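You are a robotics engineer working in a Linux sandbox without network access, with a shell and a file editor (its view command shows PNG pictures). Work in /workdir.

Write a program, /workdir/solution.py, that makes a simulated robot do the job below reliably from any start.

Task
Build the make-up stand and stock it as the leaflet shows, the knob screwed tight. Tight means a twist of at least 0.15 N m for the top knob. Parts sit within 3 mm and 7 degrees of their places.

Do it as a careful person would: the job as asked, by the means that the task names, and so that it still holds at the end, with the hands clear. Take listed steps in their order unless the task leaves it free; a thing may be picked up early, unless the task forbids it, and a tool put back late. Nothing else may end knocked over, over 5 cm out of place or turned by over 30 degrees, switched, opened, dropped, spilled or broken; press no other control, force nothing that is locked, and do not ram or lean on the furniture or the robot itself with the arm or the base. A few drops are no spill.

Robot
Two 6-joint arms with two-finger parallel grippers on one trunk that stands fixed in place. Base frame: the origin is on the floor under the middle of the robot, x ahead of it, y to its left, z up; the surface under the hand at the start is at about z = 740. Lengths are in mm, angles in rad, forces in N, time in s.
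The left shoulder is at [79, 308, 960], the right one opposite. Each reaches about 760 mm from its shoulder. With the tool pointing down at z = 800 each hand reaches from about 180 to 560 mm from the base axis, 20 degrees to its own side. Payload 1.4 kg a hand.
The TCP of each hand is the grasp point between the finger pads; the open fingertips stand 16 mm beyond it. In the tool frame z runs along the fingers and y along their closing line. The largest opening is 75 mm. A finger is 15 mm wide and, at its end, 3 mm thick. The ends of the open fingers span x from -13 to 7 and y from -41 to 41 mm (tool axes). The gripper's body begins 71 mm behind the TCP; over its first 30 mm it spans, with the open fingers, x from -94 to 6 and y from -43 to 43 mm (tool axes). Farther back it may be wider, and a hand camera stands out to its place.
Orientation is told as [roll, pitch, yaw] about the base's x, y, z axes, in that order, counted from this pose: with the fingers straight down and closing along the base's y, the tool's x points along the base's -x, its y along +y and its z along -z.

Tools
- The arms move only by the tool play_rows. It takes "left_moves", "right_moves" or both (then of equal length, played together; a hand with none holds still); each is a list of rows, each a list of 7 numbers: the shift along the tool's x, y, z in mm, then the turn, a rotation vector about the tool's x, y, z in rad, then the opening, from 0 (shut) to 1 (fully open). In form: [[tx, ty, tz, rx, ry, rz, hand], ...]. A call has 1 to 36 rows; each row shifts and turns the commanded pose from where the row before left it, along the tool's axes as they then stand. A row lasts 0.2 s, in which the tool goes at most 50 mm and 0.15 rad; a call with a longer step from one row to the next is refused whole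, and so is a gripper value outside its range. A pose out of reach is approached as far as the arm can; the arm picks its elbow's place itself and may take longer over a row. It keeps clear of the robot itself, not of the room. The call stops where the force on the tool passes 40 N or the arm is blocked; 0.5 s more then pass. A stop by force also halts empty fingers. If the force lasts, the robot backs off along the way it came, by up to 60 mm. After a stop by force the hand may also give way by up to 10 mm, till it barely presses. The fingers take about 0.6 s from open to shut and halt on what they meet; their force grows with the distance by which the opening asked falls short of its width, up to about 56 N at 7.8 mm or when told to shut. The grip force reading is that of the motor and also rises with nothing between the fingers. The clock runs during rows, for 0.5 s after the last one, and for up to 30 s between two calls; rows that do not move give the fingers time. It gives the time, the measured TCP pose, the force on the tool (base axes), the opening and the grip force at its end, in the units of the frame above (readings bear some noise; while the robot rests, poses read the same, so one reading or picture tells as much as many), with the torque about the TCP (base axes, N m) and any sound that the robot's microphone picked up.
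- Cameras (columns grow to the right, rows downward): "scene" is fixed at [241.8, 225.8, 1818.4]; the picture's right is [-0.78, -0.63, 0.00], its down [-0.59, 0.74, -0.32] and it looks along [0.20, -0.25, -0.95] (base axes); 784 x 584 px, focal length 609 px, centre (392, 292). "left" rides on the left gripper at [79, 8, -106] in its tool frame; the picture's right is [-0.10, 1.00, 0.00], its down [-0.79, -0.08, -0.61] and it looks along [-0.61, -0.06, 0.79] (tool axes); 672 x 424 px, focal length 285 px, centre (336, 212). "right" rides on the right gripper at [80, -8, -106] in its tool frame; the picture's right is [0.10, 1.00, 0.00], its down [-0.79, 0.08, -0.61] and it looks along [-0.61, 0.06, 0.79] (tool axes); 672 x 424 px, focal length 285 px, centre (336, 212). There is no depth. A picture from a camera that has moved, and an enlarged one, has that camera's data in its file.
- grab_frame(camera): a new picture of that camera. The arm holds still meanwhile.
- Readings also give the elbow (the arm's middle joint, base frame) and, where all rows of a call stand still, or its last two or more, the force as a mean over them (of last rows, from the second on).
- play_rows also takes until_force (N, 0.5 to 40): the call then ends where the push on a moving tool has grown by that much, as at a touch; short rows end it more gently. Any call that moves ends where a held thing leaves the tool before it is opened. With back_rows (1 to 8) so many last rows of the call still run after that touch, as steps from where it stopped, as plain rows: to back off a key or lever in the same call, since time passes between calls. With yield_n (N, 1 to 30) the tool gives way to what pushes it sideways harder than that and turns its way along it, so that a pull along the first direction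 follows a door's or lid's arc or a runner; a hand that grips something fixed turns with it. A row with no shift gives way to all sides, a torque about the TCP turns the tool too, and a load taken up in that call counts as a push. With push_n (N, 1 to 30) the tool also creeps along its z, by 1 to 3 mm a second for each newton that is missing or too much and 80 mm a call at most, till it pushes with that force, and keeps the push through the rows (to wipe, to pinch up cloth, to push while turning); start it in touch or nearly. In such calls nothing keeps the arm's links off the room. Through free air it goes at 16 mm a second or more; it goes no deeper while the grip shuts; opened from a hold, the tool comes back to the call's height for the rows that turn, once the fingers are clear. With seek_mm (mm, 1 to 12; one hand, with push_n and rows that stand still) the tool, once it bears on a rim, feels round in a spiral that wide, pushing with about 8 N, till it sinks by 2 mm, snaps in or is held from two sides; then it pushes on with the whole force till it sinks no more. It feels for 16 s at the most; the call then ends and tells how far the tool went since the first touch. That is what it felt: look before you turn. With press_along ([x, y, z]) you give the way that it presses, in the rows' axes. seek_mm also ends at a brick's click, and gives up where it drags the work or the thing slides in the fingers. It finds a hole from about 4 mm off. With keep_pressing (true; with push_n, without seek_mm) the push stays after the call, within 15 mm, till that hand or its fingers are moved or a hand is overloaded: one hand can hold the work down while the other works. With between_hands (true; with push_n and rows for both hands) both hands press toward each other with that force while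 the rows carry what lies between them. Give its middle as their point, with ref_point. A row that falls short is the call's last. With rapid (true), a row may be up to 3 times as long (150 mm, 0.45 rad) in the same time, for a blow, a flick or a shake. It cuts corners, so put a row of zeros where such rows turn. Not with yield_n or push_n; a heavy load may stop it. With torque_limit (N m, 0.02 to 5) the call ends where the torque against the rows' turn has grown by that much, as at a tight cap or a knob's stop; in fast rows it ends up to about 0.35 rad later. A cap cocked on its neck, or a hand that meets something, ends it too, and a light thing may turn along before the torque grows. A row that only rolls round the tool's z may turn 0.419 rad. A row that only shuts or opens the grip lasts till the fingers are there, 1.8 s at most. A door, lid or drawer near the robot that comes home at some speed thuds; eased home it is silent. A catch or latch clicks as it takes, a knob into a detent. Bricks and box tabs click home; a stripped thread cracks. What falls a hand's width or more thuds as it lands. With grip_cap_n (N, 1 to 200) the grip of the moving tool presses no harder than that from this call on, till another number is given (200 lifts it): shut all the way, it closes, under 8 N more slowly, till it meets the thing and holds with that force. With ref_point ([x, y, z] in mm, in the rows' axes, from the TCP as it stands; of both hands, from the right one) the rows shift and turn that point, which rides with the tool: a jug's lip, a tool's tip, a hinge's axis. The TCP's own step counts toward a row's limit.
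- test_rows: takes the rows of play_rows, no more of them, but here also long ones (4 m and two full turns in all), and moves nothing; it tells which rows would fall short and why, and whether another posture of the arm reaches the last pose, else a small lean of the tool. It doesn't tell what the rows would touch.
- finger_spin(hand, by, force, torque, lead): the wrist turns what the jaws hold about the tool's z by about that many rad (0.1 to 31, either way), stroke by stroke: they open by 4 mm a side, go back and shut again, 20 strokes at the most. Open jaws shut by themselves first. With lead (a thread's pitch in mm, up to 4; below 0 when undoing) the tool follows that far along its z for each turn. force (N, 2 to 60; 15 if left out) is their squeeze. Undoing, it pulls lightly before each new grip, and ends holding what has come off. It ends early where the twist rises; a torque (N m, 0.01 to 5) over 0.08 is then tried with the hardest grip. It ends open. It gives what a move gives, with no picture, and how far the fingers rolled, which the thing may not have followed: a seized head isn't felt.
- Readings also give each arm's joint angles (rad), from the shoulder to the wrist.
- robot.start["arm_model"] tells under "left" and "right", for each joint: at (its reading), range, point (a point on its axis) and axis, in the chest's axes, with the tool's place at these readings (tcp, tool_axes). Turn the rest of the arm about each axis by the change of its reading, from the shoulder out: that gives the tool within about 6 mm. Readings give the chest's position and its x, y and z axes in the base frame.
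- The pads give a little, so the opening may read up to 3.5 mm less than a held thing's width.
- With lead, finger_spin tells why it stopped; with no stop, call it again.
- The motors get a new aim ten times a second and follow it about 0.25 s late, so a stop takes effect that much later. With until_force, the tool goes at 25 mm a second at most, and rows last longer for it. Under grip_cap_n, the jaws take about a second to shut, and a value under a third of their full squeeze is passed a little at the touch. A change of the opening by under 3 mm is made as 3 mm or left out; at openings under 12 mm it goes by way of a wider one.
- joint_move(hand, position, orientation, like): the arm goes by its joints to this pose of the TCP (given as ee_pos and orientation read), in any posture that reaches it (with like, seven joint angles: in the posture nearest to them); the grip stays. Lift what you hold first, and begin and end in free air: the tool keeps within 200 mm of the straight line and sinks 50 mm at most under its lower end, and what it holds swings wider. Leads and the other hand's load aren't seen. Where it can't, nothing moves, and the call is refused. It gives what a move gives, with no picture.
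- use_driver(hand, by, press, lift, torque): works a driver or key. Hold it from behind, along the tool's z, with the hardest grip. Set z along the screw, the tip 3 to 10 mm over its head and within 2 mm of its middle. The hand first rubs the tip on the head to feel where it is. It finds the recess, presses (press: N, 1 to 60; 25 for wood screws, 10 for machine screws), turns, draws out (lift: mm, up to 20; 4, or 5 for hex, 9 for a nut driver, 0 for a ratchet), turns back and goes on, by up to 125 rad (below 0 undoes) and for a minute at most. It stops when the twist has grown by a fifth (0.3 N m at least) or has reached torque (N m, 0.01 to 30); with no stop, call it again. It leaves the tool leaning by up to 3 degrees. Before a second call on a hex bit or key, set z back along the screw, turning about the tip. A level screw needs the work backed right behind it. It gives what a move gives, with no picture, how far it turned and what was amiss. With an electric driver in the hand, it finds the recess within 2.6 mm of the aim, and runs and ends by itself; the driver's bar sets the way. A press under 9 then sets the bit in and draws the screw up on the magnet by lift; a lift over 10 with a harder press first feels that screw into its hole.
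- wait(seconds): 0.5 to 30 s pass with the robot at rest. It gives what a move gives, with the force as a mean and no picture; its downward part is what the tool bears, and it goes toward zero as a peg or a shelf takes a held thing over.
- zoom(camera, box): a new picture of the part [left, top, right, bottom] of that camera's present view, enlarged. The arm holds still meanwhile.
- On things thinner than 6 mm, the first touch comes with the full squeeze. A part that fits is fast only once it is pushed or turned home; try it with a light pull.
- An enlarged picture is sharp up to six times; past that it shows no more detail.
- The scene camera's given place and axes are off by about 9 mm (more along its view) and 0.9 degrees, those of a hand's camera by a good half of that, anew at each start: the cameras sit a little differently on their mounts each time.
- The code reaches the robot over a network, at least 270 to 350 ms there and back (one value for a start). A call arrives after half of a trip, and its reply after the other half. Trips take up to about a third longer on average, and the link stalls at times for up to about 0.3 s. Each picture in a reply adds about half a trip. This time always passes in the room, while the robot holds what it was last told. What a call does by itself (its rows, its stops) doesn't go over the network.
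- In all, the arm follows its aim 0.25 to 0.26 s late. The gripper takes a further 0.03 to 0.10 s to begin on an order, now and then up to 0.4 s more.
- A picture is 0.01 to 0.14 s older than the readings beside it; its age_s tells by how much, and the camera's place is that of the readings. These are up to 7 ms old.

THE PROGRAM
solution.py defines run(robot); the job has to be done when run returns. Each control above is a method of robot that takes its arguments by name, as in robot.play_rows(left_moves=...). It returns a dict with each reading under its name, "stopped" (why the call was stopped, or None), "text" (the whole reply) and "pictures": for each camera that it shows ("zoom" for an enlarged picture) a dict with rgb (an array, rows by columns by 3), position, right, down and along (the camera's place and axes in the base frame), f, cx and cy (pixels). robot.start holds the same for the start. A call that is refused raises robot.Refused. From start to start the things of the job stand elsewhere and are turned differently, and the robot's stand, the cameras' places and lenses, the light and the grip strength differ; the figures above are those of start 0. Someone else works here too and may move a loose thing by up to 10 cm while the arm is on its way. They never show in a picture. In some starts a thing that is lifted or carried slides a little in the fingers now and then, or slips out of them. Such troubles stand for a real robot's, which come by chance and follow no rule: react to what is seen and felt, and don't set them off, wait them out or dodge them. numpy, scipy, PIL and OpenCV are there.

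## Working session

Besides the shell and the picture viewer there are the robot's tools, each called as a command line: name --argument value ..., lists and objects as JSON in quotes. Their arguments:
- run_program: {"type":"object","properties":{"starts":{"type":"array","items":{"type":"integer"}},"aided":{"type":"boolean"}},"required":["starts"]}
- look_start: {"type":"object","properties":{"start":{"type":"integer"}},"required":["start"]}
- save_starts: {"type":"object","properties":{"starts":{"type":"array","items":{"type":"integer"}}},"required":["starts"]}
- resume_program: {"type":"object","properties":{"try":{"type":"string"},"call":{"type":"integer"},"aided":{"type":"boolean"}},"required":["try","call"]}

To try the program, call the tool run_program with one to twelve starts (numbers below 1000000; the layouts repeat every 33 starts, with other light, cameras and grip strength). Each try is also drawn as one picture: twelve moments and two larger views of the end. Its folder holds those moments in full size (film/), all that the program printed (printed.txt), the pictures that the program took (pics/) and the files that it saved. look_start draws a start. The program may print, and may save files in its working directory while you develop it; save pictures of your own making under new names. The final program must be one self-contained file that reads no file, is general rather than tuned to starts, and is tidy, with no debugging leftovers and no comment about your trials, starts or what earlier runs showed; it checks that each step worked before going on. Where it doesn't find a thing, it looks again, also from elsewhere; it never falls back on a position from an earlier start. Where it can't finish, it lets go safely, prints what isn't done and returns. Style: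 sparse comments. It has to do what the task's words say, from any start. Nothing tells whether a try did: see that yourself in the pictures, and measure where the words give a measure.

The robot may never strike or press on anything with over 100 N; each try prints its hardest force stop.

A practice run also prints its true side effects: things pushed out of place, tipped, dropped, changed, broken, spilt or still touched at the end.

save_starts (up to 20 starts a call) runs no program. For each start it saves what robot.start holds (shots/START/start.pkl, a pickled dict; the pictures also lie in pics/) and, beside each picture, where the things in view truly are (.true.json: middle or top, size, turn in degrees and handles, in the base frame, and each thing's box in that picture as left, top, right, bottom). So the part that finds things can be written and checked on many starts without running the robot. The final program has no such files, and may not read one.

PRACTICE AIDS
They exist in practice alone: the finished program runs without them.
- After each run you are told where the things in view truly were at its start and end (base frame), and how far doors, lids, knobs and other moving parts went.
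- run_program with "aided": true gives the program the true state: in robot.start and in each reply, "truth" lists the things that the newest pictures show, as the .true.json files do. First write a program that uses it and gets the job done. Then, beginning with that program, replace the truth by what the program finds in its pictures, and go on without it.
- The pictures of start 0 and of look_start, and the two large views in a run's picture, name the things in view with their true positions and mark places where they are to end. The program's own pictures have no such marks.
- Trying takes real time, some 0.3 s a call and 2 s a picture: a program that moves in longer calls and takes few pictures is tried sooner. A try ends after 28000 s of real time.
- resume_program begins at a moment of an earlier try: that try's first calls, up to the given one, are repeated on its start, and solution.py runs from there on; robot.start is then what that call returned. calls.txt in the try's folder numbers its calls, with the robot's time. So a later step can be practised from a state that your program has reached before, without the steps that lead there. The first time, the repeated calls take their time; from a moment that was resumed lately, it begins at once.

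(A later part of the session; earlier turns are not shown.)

run_program --starts '[32,218,225,301,302,303,304,305,306,307,308,309]'

```text
start 32: the program ran to its end; ended at 1602 s after 845 calls; force stops 0; side effects: none; picture: runs/048_start32/film.png
truly, at the start (base frame, mm): large tier middle [459.0, 99.0, 750.0], turned 97.0 degrees; small tier middle [415.0, -273.0, 753.0], turned -17.0 degrees; divider panel middle [314.0, 292.0, 786.0], turned -73.0 degrees; night cream jar middle [312.0, 182.0, 759.0], turned 97.0 degrees; nail varnish bottle middle [277.0, -75.0, 774.0], turned 27.0 degrees; navy lipstick middle [527.0, -400.0, 776.0], turned 122.0 degrees; divider panel middle [350.0, 303.0, 786.0], turned -73.0 degrees; night cream jar middle [531.0, -81.0, 759.0], turned 79.0 degrees; nail varnish bottle middle [289.0, -18.0, 774.0], turned -2.0 degrees; navy lipstick middle [253.0, -258.0, 776.0], turned 111.0 degrees; divider panel middle [387.0, 314.0, 786.0], turned -73.0 degrees; night cream jar middle [233.0, 188.0, 759.0], turned 148.0 degrees; nail varnish bottle middle [550.0, -181.0, 774.0], turned -143.0 degrees; navy lipstick middle [282.0, -557.0, 776.0], turned -137.0 degrees; divider panel middle [423.0, 325.0, 786.0], turned -73.0 degrees; night cream jar middle [299.0, 44.0, 759.0], turned 138.0 degrees
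truly, at the end (base frame, mm): large tier middle [425.0, 43.0, 764.0], turned 65.0 degrees; small tier middle [425.0, 43.0, 847.0], turned 65.0 degrees; divider panel middle [446.0, 86.0, 796.0], turned -115.0 degrees; night cream jar middle [405.0, 95.0, 777.0], turned 86.0 degrees; nail varnish bottle middle [376.0, 66.0, 872.0], turned 66.0 degrees; navy lipstick middle [406.0, 93.0, 874.0], turned -164.0 degrees; divider panel middle [382.0, 64.0, 796.0], turned -25.0 degrees; night cream jar middle [373.0, 24.0, 777.0], turned 86.0 degrees; nail varnish bottle middle [447.0, 92.0, 872.0], turned 15.0 degrees; navy lipstick middle [475.0, 62.0, 874.0], turned 167.0 degrees; divider panel middle [405.0, 0.0, 796.0], turned -116.0 degrees; night cream jar middle [477.0, 63.0, 777.0], turned -121.0 degrees; nail varnish bottle middle [473.0, 21.0, 872.0], turned -120.0 degrees; navy lipstick middle [375.0, 26.0, 874.0], turned -81.0 degrees; night cream jar middle [444.0, -10.0, 777.0], turned -77.0 degrees; nail varnish bottle middle [402.0, -5.0, 872.0], turned 8.0 degrees
Setback with the panel: it does not go down
Setback with the panel: it does not go in
Setback with the knob: the grip is amiss
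The stand is built and stocked, and its knob is tight.

start 218: the program ran to its end; ended at 1401 s after 700 calls; force stops 0; side effects: none; picture: runs/048_start218/film.png
truly, at the start (base frame, mm): large tier middle [527.0, 135.0, 750.0], turned -91.0 degrees; small tier middle [459.0, -258.0, 753.0], turned 106.0 degrees; divider panel middle [383.0, 306.0, 786.0], turned -95.0 degrees; night cream jar middle [289.0, 58.0, 759.0], turned 5.0 degrees; nail varnish bottle middle [350.0, 102.0, 774.0], turned -139.0 degrees; navy lipstick middle [299.0, -82.0, 776.0], turned -80.0 degrees; divider panel middle [421.0, 303.0, 786.0], turned -95.0 degrees; night cream jar middle [345.0, 166.0, 759.0], turned 67.0 degrees; nail varnish bottle middle [405.0, -418.0, 774.0], turned 104.0 degrees; navy lipstick middle [346.0, -81.0, 776.0], turned 157.0 degrees; divider panel middle [459.0, 300.0, 786.0], turned -95.0 degrees; night cream jar middle [560.0, 281.0, 759.0], turned 46.0 degrees; nail varnish bottle middle [364.0, 53.0, 774.0], turned 178.0 degrees; navy lipstick middle [592.0, -268.0, 776.0], turned 145.0 degrees; divider panel middle [497.0, 296.0, 786.0], turned -95.0 degrees; night cream jar middle [334.0, -7.0, 759.0], turned -113.0 degrees
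truly, at the end (base frame, mm): large tier middle [437.0, -46.0, 764.0], turned -125.0 degrees; small tier middle [437.0, -46.0, 847.0], turned 54.0 degrees; divider panel middle [410.0, -85.0, 796.0], turned -125.0 degrees; night cream jar middle [382.0, -57.0, 777.0], turned -50.0 degrees; nail varnish bottle middle [468.0, -4.0, 872.0], turned -168.0 degrees; navy lipstick middle [385.0, -56.0, 874.0], turned -94.0 degrees; divider panel middle [397.0, -19.0, 796.0], turned 145.0 degrees; night cream jar middle [426.0, 9.0, 777.0], turned 46.0 degrees; nail varnish bottle middle [405.0, -89.0, 872.0], turned 171.0 degrees; navy lipstick middle [428.0, 5.0, 874.0], turned -176.0 degrees; divider panel middle [465.0, -6.0, 796.0], turned 55.0 degrees; nail varnish bottle middle [394.0, -15.0, 872.0], turned -157.0 degrees; navy lipstick middle [490.0, -38.0, 874.0], turned 179.0 degrees; divider panel middle [477.0, -74.0, 796.0], turned 145.0 degrees; night cream jar middle [448.0, -101.0, 777.0], turned 37.0 degrees; nail varnish bottle middle [479.0, -78.0, 872.0], turned 156.0 degrees
The stand is built and stocked, and its knob is tight.

start 225: the program ran to its end; ended at 1803 s after 957 calls; force stops 0; side effects: none; picture: runs/048_start225/film.png
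truly, at the start (base frame, mm): large tier middle [507.0, 158.0, 750.0], turned 172.0 degrees; small tier middle [567.0, -239.0, 753.0], turned -94.0 degrees; divider panel middle [459.0, 343.0, 786.0], turned -101.0 degrees; night cream jar middle [759.0, 314.0, 759.0], turned 21.0 degrees; nail varnish bottle middle [639.0, -46.0, 774.0], turned 88.0 degrees; navy lipstick middle [742.0, -275.0, 776.0], turned 71.0 degrees; divider panel middle [496.0, 336.0, 786.0], turned -101.0 degrees; night cream jar middle [399.0, -218.0, 759.0], turned -83.0 degrees; nail varnish bottle middle [484.0, -387.0, 774.0], turned 71.0 degrees; navy lipstick middle [444.0, -66.0, 776.0], turned -67.0 degrees; divider panel middle [533.0, 329.0, 786.0], turned -101.0 degrees; night cream jar middle [410.0, 13.0, 759.0], turned 83.0 degrees; nail varnish bottle middle [426.0, -398.0, 774.0], turned -162.0 degrees; navy lipstick middle [683.0, -415.0, 776.0], turned 89.0 degrees; divider panel middle [571.0, 323.0, 786.0], turned -101.0 degrees; night cream jar middle [378.0, -74.0, 759.0], turned 166.0 degrees
truly, at the end (base frame, mm): large tier middle [422.0, -26.0, 764.0], turned 114.0 degrees; small tier middle [421.0, -26.0, 847.0], turned -66.0 degrees; divider panel middle [378.0, -45.0, 796.0], turned -156.0 degrees; night cream jar middle [441.0, 27.0, 777.0], turned -82.0 degrees; nail varnish bottle middle [441.0, -74.0, 872.0], turned 94.0 degrees; navy lipstick middle [401.0, -75.0, 874.0], turned 115.0 degrees; divider panel middle [402.0, 19.0, 796.0], turned 114.0 degrees; night cream jar middle [369.0, -6.0, 777.0], turned -57.0 degrees; nail varnish bottle middle [400.0, 23.0, 872.0], turned 123.0 degrees; navy lipstick middle [372.0, -6.0, 874.0], turned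 -5.0 degrees; divider panel middle [465.0, -7.0, 796.0], turned -156.0 degrees; nail varnish bottle middle [470.0, -5.0, 872.0], turned -127.0 degrees; navy lipstick middle [470.0, -45.0, 874.0], turned 126.0 degrees; divider panel middle [441.0, -69.0, 796.0], turned -66.0 degrees; nail varnish bottle middle [373.0, -48.0, 872.0], turned -32.0 degrees; navy lipstick middle [440.0, 23.0, 874.0], turned -85.0 degrees
Setback with the panel: it does not go in
Setback with the panel: it does not go in
The stand is built and stocked, and its knob is tight.

start 301: the program ran to its end; ended at 1582 s after 812 calls; force stops 0; side effects: none; picture: runs/048_start301/film.png
truly, at the start (base frame, mm): large tier middle [527.0, 138.0, 750.0], turned -82.0 degrees; small tier middle [591.0, -253.0, 753.0], turned -168.0 degrees; divider panel middle [490.0, 338.0, 786.0], turned -89.0 degrees; night cream jar middle [674.0, 213.0, 759.0], turned -87.0 degrees; nail varnish bottle middle [373.0, -35.0, 774.0], turned -27.0 degrees; navy lipstick middle [749.0, -256.0, 776.0], turned -153.0 degrees; divider panel middle [528.0, 339.0, 786.0], turned -89.0 degrees; night cream jar middle [406.0, 327.0, 759.0], turned -140.0 degrees; nail varnish bottle middle [410.0, -125.0, 774.0], turned -81.0 degrees; navy lipstick middle [455.0, -481.0, 776.0], turned 143.0 degrees; divider panel middle [566.0, 340.0, 786.0], turned -89.0 degrees; night cream jar middle [672.0, 278.0, 759.0], turned -21.0 degrees; nail varnish bottle middle [477.0, -425.0, 774.0], turned -33.0 degrees; navy lipstick middle [593.0, -369.0, 776.0], turned -139.0 degrees; divider panel middle [604.0, 341.0, 786.0], turned -89.0 degrees; night cream jar middle [376.0, 83.0, 759.0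], turned -23.0 degrees
truly, at the end (base frame, mm): large tier middle [489.0, 29.0, 764.0], turned 66.0 degrees; small tier middle [489.0, 29.0, 847.0], turned 157.0 degrees; divider panel middle [469.0, -15.0, 796.0], turned -114.0 degrees; night cream jar middle [540.0, 49.0, 777.0], turned 125.0 degrees; nail varnish bottle middle [509.0, 78.0, 872.0], turned -8.0 degrees; navy lipstick middle [537.0, 48.0, 874.0], turned -131.0 degrees; night cream jar middle [437.0, 9.0, 777.0], turned 57.0 degrees; nail varnish bottle middle [537.0, 8.0, 872.0], turned -57.0 degrees; navy lipstick middle [509.0, -20.0, 874.0], turned -153.0 degrees; divider panel middle [508.0, 72.0, 796.0], turned 65.0 degrees; night cream jar middle [508.0, -23.0, 777.0], turned 114.0 degrees; nail varnish bottle middle [439.0, 50.0, 872.0], turned 41.0 degrees; navy lipstick middle [469.0, 78.0, 874.0], turned -100.0 degrees; divider panel middle [444.0, 49.0, 796.0], turned -24.0 degrees; night cream jar middle [468.0, 81.0, 777.0], turned -140.0 degrees; nail varnish bottle middle [467.0, -20.0, 872.0], turned -23.0 degrees
Setback with the panel: it does not go in
The stand is built and stocked, and its knob is tight.

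start 302: the program ran to its end; ended at 1463 s after 735 calls; force stops 0; side effects: none; picture: runs/048_start302/film.png
truly, at the start (base frame, mm): large tier middle [565.0, 327.0, 750.0], turned -88.0 degrees; small tier middle [646.0, -75.0, 753.0], turned -79.0 degrees; divider panel middle [486.0, 477.0, 786.0], turned -92.0 degrees; night cream jar middle [660.0, 506.0, 759.0], turned 32.0 degrees; nail varnish bottle middle [452.0, -169.0, 774.0], turned 47.0 degrees; navy lipstick middle [420.0, -270.0, 776.0], turned 101.0 degrees; divider panel middle [524.0, 476.0, 786.0], turned -92.0 degrees; night cream jar middle [405.0, 306.0, 759.0], turned -26.0 degrees; nail varnish bottle middle [393.0, 178.0, 774.0], turned -153.0 degrees; navy lipstick middle [509.0, -361.0, 776.0], turned -99.0 degrees; divider panel middle [562.0, 474.0, 786.0], turned -92.0 degrees; night cream jar middle [709.0, 241.0, 759.0], turned -100.0 degrees; nail varnish bottle middle [441.0, 29.0, 774.0], turned 159.0 degrees; navy lipstick middle [610.0, -339.0, 776.0], turned 54.0 degrees; divider panel middle [600.0, 473.0, 786.0], turned -92.0 degrees; night cream jar middle [408.0, 404.0, 759.0], turned -158.0 degrees
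truly, at the end (base frame, mm): large tier middle [522.0, 102.0, 764.0], turned -66.0 degrees; small tier middle [522.0, 102.0, 847.0], turned -65.0 degrees; divider panel middle [565.0, 122.0, 796.0], turned -156.0 degrees; night cream jar middle [541.0, 154.0, 777.0], turned -91.0 degrees; nail varnish bottle middle [475.0, 79.0, 872.0], turned 60.0 degrees; navy lipstick middle [504.0, 52.0, 874.0], turned 136.0 degrees; divider panel middle [503.0, 145.0, 796.0], turned 114.0 degrees; nail varnish bottle middle [499.0, 151.0, 872.0], turned -145.0 degrees; navy lipstick middle [572.0, 84.0, 874.0], turned -46.0 degrees; divider panel middle [478.0, 82.0, 796.0], turned -156.0 degrees; night cream jar middle [469.0, 120.0, 777.0], turned -121.0 degrees; nail varnish bottle middle [545.0, 54.0, 872.0], turned 136.0 degrees; navy lipstick middle [472.0, 120.0, 874.0], turned 117.0 degrees; nail varnish bottle middle [570.0, 125.0, 872.0], turned 103.0 degrees; navy lipstick middle [539.0, 152.0, 874.0], turned 174.0 degrees; top knob middle [522.0, 102.0, 875.0], turned 160.0 degrees
The stand is built and stocked, and its knob is tight.

start 303: the program ran to its end; ended at 1164 s after 607 calls; force stops 0; side effects: none; picture: runs/048_start303/film.png
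truly, at the start (base frame, mm): large tier middle [470.0, 310.0, 750.0], turned -87.0 degrees; small tier middle [480.0, -85.0, 753.0], turned -79.0 degrees; divider panel middle [368.0, 451.0, 786.0], turned -68.0 degrees; night cream jar middle [304.0, 449.0, 759.0], turned -62.0 degrees; nail varnish bottle middle [573.0, 134.0, 774.0], turned 74.0 degrees; navy lipstick middle [550.0, 56.0, 776.0], turned -134.0 degrees; divider panel middle [404.0, 466.0, 786.0], turned -68.0 degrees; night cream jar middle [633.0, 479.0, 759.0], turned -90.0 degrees; nail varnish bottle middle [286.0, -201.0, 774.0], turned -147.0 degrees; navy lipstick middle [298.0, -253.0, 776.0], turned 112.0 degrees; divider panel middle [439.0, 480.0, 786.0], turned -68.0 degrees; night cream jar middle [289.0, 189.0, 759.0], turned 97.0 degrees; nail varnish bottle middle [313.0, -81.0, 774.0], turned -168.0 degrees; navy lipstick middle [431.0, -358.0, 776.0], turned 19.0 degrees; divider panel middle [474.0, 494.0, 786.0], turned -68.0 degrees; night cream jar middle [325.0, 24.0, 759.0], turned -63.0 degrees
truly, at the end (base frame, mm): large tier middle [442.0, 101.0, 764.0], turned -91.0 degrees; small tier middle [441.0, 101.0, 847.0], turned -2.0 degrees; divider panel middle [441.0, 53.0, 796.0], turned 89.0 degrees; night cream jar middle [482.0, 140.0, 777.0], turned -54.0 degrees; nail varnish bottle middle [494.0, 99.0, 872.0], turned 98.0 degrees; navy lipstick middle [406.0, 139.0, 874.0], turned -144.0 degrees; divider panel middle [490.0, 100.0, 796.0], turned 179.0 degrees; night cream jar middle [404.0, 141.0, 777.0], turned -160.0 degrees; nail varnish bottle middle [439.0, 48.0, 872.0], turned -107.0 degrees; navy lipstick middle [479.0, 138.0, 874.0], turned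 144.0 degrees; divider panel middle [443.0, 150.0, 796.0], turned 89.0 degrees; night cream jar middle [403.0, 63.0, 777.0], turned 59.0 degrees; nail varnish bottle middle [442.0, 154.0, 872.0], turned -116.0 degrees; navy lipstick middle [403.0, 65.0, 874.0], turned 75.0 degrees; divider panel middle [394.0, 103.0, 796.0], turned 179.0 degrees; night cream jar middle [482.0, 61.0, 777.0], turned -11.0 degrees
The stand is built and stocked, and its knob is tight.

start 304: the program ran to its end; ended at 1387 s after 756 calls; force stops 0; side effects: none; picture: runs/048_start304/film.png
truly, at the start (base frame, mm): large tier middle [542.0, 238.0, 750.0], turned -88.0 degrees; small tier middle [515.0, -128.0, 753.0], turned -77.0 degrees; divider panel middle [463.0, 388.0, 786.0], turned -77.0 degrees; night cream jar middle [352.0, 416.0, 759.0], turned 125.0 degrees; nail varnish bottle middle [356.0, 151.0, 774.0], turned -54.0 degrees; navy lipstick middle [668.0, 35.0, 776.0], turned 129.0 degrees; divider panel middle [500.0, 396.0, 786.0], turned -77.0 degrees; night cream jar middle [377.0, 277.0, 759.0], turned 1.0 degrees; nail varnish bottle middle [403.0, -319.0, 774.0], turned 17.0 degrees; navy lipstick middle [498.0, -300.0, 776.0], turned -36.0 degrees; divider panel middle [537.0, 405.0, 786.0], turned -77.0 degrees; night cream jar middle [477.0, 491.0, 759.0], turned 155.0 degrees; nail varnish bottle middle [701.0, -189.0, 774.0], turned 108.0 degrees; navy lipstick middle [531.0, -255.0, 776.0], turned -4.0 degrees; divider panel middle [574.0, 413.0, 786.0], turned -77.0 degrees; night cream jar middle [350.0, -37.0, 759.0], turned 137.0 degrees
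truly, at the end (base frame, mm): large tier middle [411.0, 28.0, 764.0], turned -21.0 degrees; small tier middle [411.0, 28.0, 847.0], turned -21.0 degrees; divider panel middle [366.0, 45.0, 796.0], turned -21.0 degrees; nail varnish bottle middle [361.0, 46.0, 872.0], turned -98.0 degrees; navy lipstick middle [460.0, 49.0, 874.0], turned 116.0 degrees; divider panel middle [428.0, 74.0, 796.0], turned 69.0 degrees; night cream jar middle [433.0, -22.0, 777.0], turned 66.0 degrees; nail varnish bottle middle [391.0, -22.0, 872.0], turned 73.0 degrees; navy lipstick middle [388.0, 76.0, 874.0], turned 53.0 degrees; divider panel middle [394.0, -17.0, 796.0], turned 69.0 degrees; night cream jar middle [389.0, 78.0, 777.0], turned 64.0 degrees; nail varnish bottle middle [430.0, 78.0, 872.0], turned 164.0 degrees; navy lipstick middle [363.0, 5.0, 874.0], turned 19.0 degrees; divider panel middle [456.0, 10.0, 796.0], turned -20.0 degrees; night cream jar middle [361.0, 5.0, 777.0], turned -152.0 degrees; nail varnish bottle middle [461.0, 9.0, 872.0], turned -80.0 degrees
Setback with the large tier: it sticks
Setback with the small tier: stopped in row 6 (right hand): the held thing left the tool
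Setback with the varnish: it is gone
The stand is built and stocked, and its knob is tight.

start 305: the program ran to its end; ended at 1168 s after 604 calls; force stops 0; side effects: none; picture: runs/048_start305/film.png
truly, at the start (base frame, mm): large tier middle [481.0, 228.0, 750.0], turned -87.0 degrees; small tier middle [414.0, -126.0, 753.0], turned -179.0 degrees; divider panel middle [418.0, 425.0, 786.0], turned -60.0 degrees; night cream jar middle [313.0, 436.0, 759.0], turned 61.0 degrees; nail varnish bottle middle [270.0, -229.0, 774.0], turned -148.0 degrees; navy lipstick middle [490.0, -356.0, 776.0], turned -28.0 degrees; divider panel middle [451.0, 445.0, 786.0], turned -60.0 degrees; night cream jar middle [286.0, 344.0, 759.0], turned -147.0 degrees; nail varnish bottle middle [429.0, -320.0, 774.0], turned -173.0 degrees; navy lipstick middle [582.0, -284.0, 776.0], turned 42.0 degrees; divider panel middle [484.0, 464.0, 786.0], turned -60.0 degrees; night cream jar middle [590.0, -31.0, 759.0], turned 42.0 degrees; nail varnish bottle middle [466.0, -266.0, 774.0], turned 58.0 degrees; navy lipstick middle [642.0, -196.0, 776.0], turned 24.0 degrees; divider panel middle [517.0, 483.0, 786.0], turned -60.0 degrees; night cream jar middle [292.0, -112.0, 759.0], turned -62.0 degrees
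truly, at the end (base frame, mm): large tier middle [443.0, 53.0, 764.0], turned -109.0 degrees; small tier middle [443.0, 53.0, 847.0], turned 159.0 degrees; nail varnish bottle middle [462.0, 102.0, 872.0], turned -91.0 degrees; navy lipstick middle [465.0, 3.0, 874.0], turned 14.0 degrees; night cream jar middle [466.0, 2.0, 777.0], turned -128.0 degrees; nail varnish bottle middle [393.0, 71.0, 872.0], turned -122.0 degrees; navy lipstick middle [492.0, 75.0, 874.0], turned 103.0 degrees; divider panel middle [459.0, 99.0, 796.0], turned -109.0 degrees; night cream jar middle [393.0, 29.0, 777.0], turned 44.0 degrees; nail varnish bottle middle [492.0, 33.0, 872.0], turned 85.0 degrees; navy lipstick middle [422.0, 100.0, 874.0], turned 42.0 degrees; divider panel middle [398.0, 68.0, 796.0], turned -19.0 degrees; night cream jar middle [419.0, 102.0, 777.0], turned -54.0 degrees; nail varnish bottle middle [425.0, 2.0, 872.0], turned -94.0 degrees; navy lipstick middle [394.0, 30.0, 874.0], turned 159.0 degrees; top knob middle [443.0, 53.0, 875.0], turned -82.0 degrees
The stand is built and stocked, and its knob is tight.

start 306: the program ran to its end; ended at 1681 s after 856 calls; force stops 0; side effects: none; picture: runs/048_start306/film.png
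truly, at the start (base frame, mm): large tier middle [543.0, 208.0, 750.0], turned -66.0 degrees; small tier middle [567.0, -218.0, 753.0], turned 36.0 degrees; divider panel middle [409.0, 379.0, 786.0], turned -68.0 degrees; night cream jar middle [619.0, 397.0, 759.0], turned -11.0 degrees; nail varnish bottle middle [365.0, -14.0, 774.0], turned 2.0 degrees; navy lipstick middle [460.0, -484.0, 776.0], turned 40.0 degrees; divider panel middle [445.0, 393.0, 786.0], turned -68.0 degrees; night cream jar middle [342.0, 355.0, 759.0], turned 34.0 degrees; nail varnish bottle middle [616.0, -15.0, 774.0], turned -11.0 degrees; navy lipstick middle [406.0, -441.0, 776.0], turned 116.0 degrees; divider panel middle [480.0, 407.0, 786.0], turned -68.0 degrees; night cream jar middle [340.0, -86.0, 759.0], turned -98.0 degrees; nail varnish bottle middle [364.0, -218.0, 774.0], turned 155.0 degrees; navy lipstick middle [349.0, -156.0, 776.0], turned 29.0 degrees; divider panel middle [515.0, 421.0, 786.0], turned -68.0 degrees; night cream jar middle [339.0, 79.0, 759.0], turned 88.0 degrees
truly, at the end (base frame, mm): large tier middle [467.0, 43.0, 764.0], turned -81.0 degrees; small tier middle [466.0, 43.0, 847.0], turned 10.0 degrees; divider panel middle [420.0, 36.0, 796.0], turned 9.0 degrees; night cream jar middle [435.0, -2.0, 777.0], turned 31.0 degrees; nail varnish bottle middle [457.0, 95.0, 872.0], turned 33.0 degrees; navy lipstick middle [437.0, 0.0, 874.0], turned 119.0 degrees; divider panel middle [459.0, 90.0, 796.0], turned -81.0 degrees; night cream jar middle [422.0, 75.0, 777.0], turned 167.0 degrees; nail varnish bottle middle [519.0, 53.0, 872.0], turned -13.0 degrees; navy lipstick middle [423.0, 74.0, 874.0], turned -172.0 degrees;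 divider panel middle [474.0, -4.0, 796.0], turned 99.0 degrees; night cream jar middle [499.0, 88.0, 777.0], turned -177.0 degrees; nail varnish bottle middle [476.0, -9.0, 872.0], turned 158.0 degrees; navy lipstick middle [497.0, 87.0, 874.0], turned 46.0 degrees; night cream jar middle [512.0, 11.0, 777.0], turned -164.0 degrees; nail varnish bottle middle [414.0, 34.0, 872.0], turned -104.0 degrees
Setback with the panel: the stand is not where it was
Setback with the lipstick: it is gone
The stand is built and stocked, and its knob is tight.

start 307: the program crashed; ended at 580 s after 312 calls; force stops 0; side effects: none; picture: runs/048_start307/film.png
truly, at the start (base frame, mm): large tier middle [544.0, 306.0, 750.0], turned -84.0 degrees; small tier middle [533.0, -121.0, 753.0], turned -90.0 degrees; divider panel middle [515.0, 453.0, 786.0], turned -87.0 degrees; night cream jar middle [479.0, 541.0, 759.0], turned 127.0 degrees; nail varnish bottle middle [383.0, 274.0, 774.0], turned -123.0 degrees; navy lipstick middle [329.0, 78.0, 776.0], turned 167.0 degrees; divider panel middle [553.0, 455.0, 786.0], turned -87.0 degrees; night cream jar middle [404.0, 476.0, 759.0], turned 147.0 degrees; nail varnish bottle middle [635.0, 110.0, 774.0], turned 134.0 degrees; navy lipstick middle [553.0, -229.0, 776.0], turned -158.0 degrees; divider panel middle [591.0, 457.0, 786.0], turned -87.0 degrees; night cream jar middle [350.0, 341.0, 759.0], turned -73.0 degrees; nail varnish bottle middle [324.0, 196.0, 774.0], turned -8.0 degrees; navy lipstick middle [365.0, -195.0, 776.0], turned -57.0 degrees; divider panel middle [629.0, 460.0, 786.0], turned -87.0 degrees; night cream jar middle [357.0, -15.0, 759.0], turned 73.0 degrees
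truly, at the end (base frame, mm): large tier middle [488.0, -44.0, 764.0], turned -84.0 degrees; small tier middle [554.0, -179.0, 753.0], turned -90.0 degrees; divider panel middle [535.0, -39.0, 796.0], turned -174.0 degrees; night cream jar middle [479.0, 541.0, 759.0], turned 127.0 degrees; nail varnish bottle middle [383.0, 274.0, 774.0], turned -123.0 degrees; divider panel middle [441.0, -48.0, 796.0], turned -174.0 degrees; night cream jar middle [404.0, 476.0, 759.0], turned 147.0 degrees; nail varnish bottle middle [635.0, 110.0, 774.0], turned 134.0 degrees; navy lipstick middle [560.0, -262.0, 776.0], turned -167.0 degrees; divider panel middle [551.0, 487.0, 778.0], turned -92.0 degrees; night cream jar middle [350.0, 341.0, 759.0], turned -73.0 degrees; nail varnish bottle middle [324.0, 196.0, 774.0], turned -8.0 degrees; navy lipstick middle [365.0, -195.0, 776.0], turned -57.0 degrees; divider panel middle [492.0, -91.0, 796.0], turned 96.0 degrees; night cream jar middle [357.0, -15.0, 759.0], turned 73.0 degrees; nail varnish bottle middle [437.0, -342.0, 774.0], turned 45.0 degrees
e "solution.py", line 2457, in confirm
    self.world.look(view, [t for t in self.world.things if t.rides(thing.root())])
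    ~~~~~~~~~~~~~~~^^^^^^^^^^^^^^^^^^^^^^^^^^^^^^^^^^^^^^^^^^^^^^^^^^^^^^^^^^^^^^^
  File "solution.py", line 1122, in look
    results[t] = self.follow_tier(view, t) if t.parent and "tier" in t.kind else self.measure(view, t)
                                                                                 ~~~~~~~~~~~~^^^^^^^^^
  File "solution.py", line 1072, in measure
    (shape, parts), (T, J), thing.sure = self.figure(thing, view), thing.within(view.eye), 0.0
                                         ~~~~~~~~~~~^^^^^^^^^^^^^
  File "solution.py", line 1054, in figure
    return rack(self.racked(), tuple(x for x in (-1, 1) if x * eye[0] < 25)), [t for t in self.things if t.rides(thing)]
           ~~~~^^^^^^^^^^^^^^^^^^^^^^^^^^^^^^^^^^^^^^^^^^^^^^^^^^^^^^^^^^^^^
  File "solution.py", line 731, in rack
    s.block(RACK_SLOTS[k][:3, 3] + 38 * UP, (34.55, 2.4, 38), 1, foot=False)
            ~~~~~~~~~~^^^
IndexError: list index out of range

During handling of the above exception, another exception occurred:

Traceback (most recent call last):
  File "solution.py", line 2656, in run
    job.free_hands()
    ~~~~~~~~~~~~~~^^
  File "solution.py", line 2572, in free_hands
    self.world.look(self.world.picture(arm.name))
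    ~~~~~~~~~~~~~~~^^^^^^^^^^^^^^^^^^^^^^^^^^^^^^
  File "solution.py", line 1122, in look
    results[t] = self.follow_tier(view, t) if t.parent and "tier" in t.kind else self.measure(view, t)
                                                                                 ~~~~~~~~~~~~^^^^^^^^^
  File "solution.py", line 1072, in measure
    (shape, parts), (T, J), thing.sure = self.figure(thing, view), thing.within(view.eye), 0.0
                                         ~~~~~~~~~~~^^^^^^^^^^^^^
  File "solution.py", line 1054, in figure
    return rack(self.racked(), tuple(x for x in (-1, 1) if x * eye[0] < 25)), [t for t in self.things if t.rides(thing)]
           ~~~~^^^^^^^^^^^^^^^^^^^^^^^^^^^^^^^^^^^^^^^^^^^^^^^^^^^^^^^^^^^^^
  File "solution.py", line 731, in rack
    s.block(RACK_SLOTS[k][:3, 3] + 38 * UP, (34.55, 2.4, 38), 1, foot=False)
            ~~~~~~~~~~^^^
IndexError: list index out of range

start 308: the program ran to its end; ended at 1114 s after 598 calls; force stops 0; side effects: none; picture: runs/048_start308/film.png
truly, at the start (base frame, mm): large tier middle [495.0, 145.0, 750.0], turned -85.0 degrees; small tier middle [417.0, -233.0, 753.0], turned -86.0 degrees; divider panel middle [441.0, 304.0, 786.0], turned -76.0 degrees; night cream jar middle [347.0, 159.0, 759.0], turned -161.0 degrees; nail varnish bottle middle [458.0, -368.0, 774.0], turned -69.0 degrees; navy lipstick middle [553.0, -77.0, 776.0], turned -50.0 degrees; divider panel middle [478.0, 313.0, 786.0], turned -76.0 degrees; night cream jar middle [599.0, 9.0, 759.0], turned 8.0 degrees; nail varnish bottle middle [591.0, -195.0, 774.0], turned 33.0 degrees; navy lipstick middle [391.0, -342.0, 776.0], turned 175.0 degrees; divider panel middle [515.0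, 323.0, 786.0], turned -76.0 degrees; night cream jar middle [309.0, 417.0, 759.0], turned -121.0 degrees; nail varnish bottle middle [511.0, -512.0, 774.0], turned 53.0 degrees; navy lipstick middle [446.0, -464.0, 776.0], turned 71.0 degrees; divider panel middle [551.0, 332.0, 786.0], turned -76.0 degrees; night cream jar middle [299.0, -77.0, 759.0], turned 137.0 degrees
truly, at the end (base frame, mm): large tier middle [436.0, -44.0, 764.0], turned -111.0 degrees; small tier middle [436.0, -45.0, 847.0], turned -112.0 degrees; divider panel middle [392.0, -27.0, 796.0], turned -22.0 degrees; night cream jar middle [386.0, -67.0, 777.0], turned 162.0 degrees; nail varnish bottle middle [415.0, -94.0, 872.0], turned -13.0 degrees; navy lipstick middle [457.0, -93.0, 874.0], turned -33.0 degrees; divider panel middle [454.0, 0.0, 796.0], turned -111.0 degrees; night cream jar middle [488.0, -21.0, 777.0], turned -87.0 degrees; nail varnish bottle middle [456.0, 5.0, 872.0], turned 65.0 degrees; navy lipstick middle [386.0, -66.0, 874.0], turned -150.0 degrees; night cream jar middle [414.0, 6.0, 777.0], turned 104.0 degrees; nail varnish bottle middle [484.0, -65.0, 872.0], turned 102.0 degrees; navy lipstick middle [484.0, -25.0, 874.0], turned 143.0 degrees; divider panel middle [418.0, -90.0, 796.0], turned -111.0 degrees; night cream jar middle [459.0, -96.0, 777.0], turned -38.0 degrees; nail varnish bottle middle [387.0, -25.0, 872.0], turned -114.0 degrees
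The stand is built and stocked, and its knob is tight.

start 309: the program ran to its end; ended at 1356 s after 695 calls; force stops 0; side effects: none; picture: runs/048_start309/film.png
truly, at the start (base frame, mm): large tier middle [591.0, 247.0, 750.0], turned 4.0 degrees; small tier middle [519.0, -166.0, 753.0], turned -112.0 degrees; divider panel middle [460.0, 396.0, 786.0], turned -77.0 degrees; night cream jar middle [380.0, 342.0, 759.0], turned -165.0 degrees; nail varnish bottle middle [438.0, -32.0, 774.0], turned 107.0 degrees; navy lipstick middle [602.0, -389.0, 776.0], turned -6.0 degrees; divider panel middle [497.0, 404.0, 786.0], turned -77.0 degrees; night cream jar middle [720.0, 414.0, 759.0], turned 109.0 degrees; nail varnish bottle middle [412.0, 180.0, 774.0], turned -147.0 degrees; navy lipstick middle [673.0, -35.0, 776.0], turned -166.0 degrees; divider panel middle [534.0, 413.0, 786.0], turned -77.0 degrees; night cream jar middle [379.0, 3.0, 759.0], turned 76.0 degrees; nail varnish bottle middle [718.0, -160.0, 774.0], turned -89.0 degrees; navy lipstick middle [374.0, -386.0, 776.0], turned -142.0 degrees; divider panel middle [571.0, 421.0, 786.0], turned -77.0 degrees; night cream jar middle [343.0, 250.0, 759.0], turned 132.0 degrees
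truly, at the end (base frame, mm): large tier middle [483.0, 79.0, 764.0], turned 90.0 degrees; small tier middle [483.0, 79.0, 847.0], turned -92.0 degrees; divider panel middle [435.0, 79.0, 796.0], turned 180.0 degrees; nail varnish bottle middle [431.0, 82.0, 872.0], turned 104.0 degrees; navy lipstick middle [447.0, 119.0, 874.0], turned 42.0 degrees; night cream jar middle [443.0, 118.0, 777.0], turned 41.0 degrees; nail varnish bottle middle [485.0, 132.0, 872.0], turned -132.0 degrees; navy lipstick middle [522.0, 116.0, 874.0], turned -147.0 degrees; divider panel middle [483.0, 32.0, 796.0], turned -90.0 degrees; night cream jar middle [524.0, 40.0, 777.0], turned -102.0 degrees; nail varnish bottle middle [482.0, 27.0, 872.0], turned -73.0 degrees; navy lipstick middle [445.0, 43.0, 874.0], turned -87.0 degrees; divider panel middle [484.0, 128.0, 796.0], turned -90.0 degrees; night cream jar middle [444.0, 39.0, 777.0], turned 118.0 degrees; nail varnish bottle middle [537.0, 78.0, 872.0], turned 11.0 degrees; navy lipstick middle [520.0, 41.0, 874.0], turned 130.0 degrees
The stand is built and stocked, and its knob is tight.
```

```bash
cd /workdir && ls src tmp | head -100 && wc -l src/*.py solution.py && cat tmp/build.py && cat tmp/ed.py
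```

```text
src:
__pycache__
arm.py
dev.py
draw.py
job.py
kin.py
plan.py
rig.py
shapes.py
vis.py
world.py
x1.py

tmp:
a.png
a.txt
a2.txt
b.png
b.txt
b1.py
bases.pkl
body.pkl
build.py
built_v11.py
built_v12.py
built_v9.py
c1.py
c10.py
c11.py
c2.py
c3.py
c4.py
c5.py
c6.py
c7.py
c8.py
c9.py
d1.py
d2.py
d3.py
e1.py
e2.py
e20.py
e21.py
e22.py
e23.py
e3.py
ed.py
f1.py
fake.py
fk
g1.py
g2.py
g3.py
h1.py
h1a.txt
h1b.txt
h1old.py
h2.py
h3.py
h4.py
i1.py
i2.py
i3.py
i4.py
j1.py
j2.py
j3.py
k1.py
k2.py
k3.py
k4.py
lay.py
lay0.pkl
lay1.pkl
lay10.pkl
lay11.pkl
lay12.pkl
lay13.pkl
lay14.pkl
lay15.pkl
lay16.pkl
lay17.pkl
lay18.pkl
lay19.pkl
lay2.pkl
lay27.pkl
lay3.pkl
lay4.pkl
lay5.pkl
lay6.pkl
lay7.pkl
lay8.pkl
lay9.pkl
lc.sh
lg.sh
m.png
m0.png
m1.png
   105 src/arm.py
    36 src/dev.py
    13 src/draw.py
   695 src/job.py
   145 src/kin.py
   541 src/plan.py
    94 src/rig.py
   216 src/shapes.py
   435 src/vis.py
   533 src/world.py
    35 src/x1.py
  2657 solution.py
  5505 total
"""Joins src/*.py into one self-contained file."""
import ast,re,sys
SRC='/workdir/src/'
out=sys.argv[1] if len(sys.argv)>1 else '/workdir/solution.py'
HEAD='''"""Builds the make-up stand, screws its knob tight and stocks it."""
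from collections import Counter, namedtuple
from contextlib import contextmanager, suppress
from copy import copy
from functools import cached_property, lru_cache
from itertools import islice, permutations

import cv2
import numpy as np
from scipy.spatial.transform import Rotation as Rot
'''
TITLES={'kin':'Poses and the arms\' kinematics','vis':'Fitting shapes to pictures','shapes':'The things and the gripper',
        'world':'Keeping track of everything','plan':'Grasps and ways','arm':'Moving an arm','job':'The job'}
TAIL='''def run(robot):
    job = Job(robot)
    try:
        job.build()
    except Exception as trouble:
        print("Gave up:", trouble)
        job.free_hands()
    job.finish()
'''
DEBUG=('say','mark','trace')
def strip(text):
    tree=ast.parse(text);lines=text.split('\n');drop=set()
    for n in ast.walk(tree):
        kill=False
        if isinstance(n,(ast.Import,ast.ImportFrom)): kill=True
        if isinstance(n,ast.FunctionDef) and n.name in DEBUG:
            kill=True;drop.add(n.end_lineno)
        if isinstance(n,ast.Expr) and isinstance(n.value,ast.Call) and isinstance(n.value.func,ast.Attribute) and n.value.func.attr in DEBUG: kill=True
        if kill: drop|=set(range(n.lineno-1,n.end_lineno))
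    return '\n'.join(l for i,l in enumerate(lines) if i not in drop).strip('\n')
parts=[HEAD.rstrip('\n')]
for m,t in TITLES.items():
    parts.append('# ---- '+t+' ----\n\n'+strip(open(SRC+m+'.py').read()))
parts.append(TAIL)
text='\n\n\n'.join(parts)
tree=ast.parse(text)
open(out,'w').write(text)
names=[n.name for n in ast.walk(tree) if isinstance(n,(ast.FunctionDef,ast.ClassDef))]+[t.id for n in tree.body if isinstance(n,ast.Assign) for t in n.targets if isinstance(t,ast.Name)]
for n in sorted(set(names)):
    if not n.startswith('__') and n!='run' and len(re.findall(r'\b'+n+r'\b',text))<2: print('unused',n)
top=[n.name for n in tree.body if isinstance(n,(ast.FunctionDef,ast.ClassDef))]+[t.id for n in tree.body if isinstance(n,ast.Assign) for t in n.targets if isinstance(t,ast.Name)]
print('dups',[n for n in set(top) if top.count(n)>1])
L=text.split('\n');print(len(L),'lines; long:',[i+1 for i,l in enumerate(L) if len(l)>135])
def sub(f,a,b):
    f='/workdir/src/'+f;s=open(f).read();assert s.count(a)==1,(f,a,s.count(a));open(f,'w').write(s.replace(a,b))
def cut(f,a,b,new):
    f='/workdir/src/'+f;s=open(f).read();assert s.count(a)==1,(f,a,s.count(a));i=s.index(a);k=s.index(b,i);open(f,'w').write(s[:i]+new+s[k:])
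```

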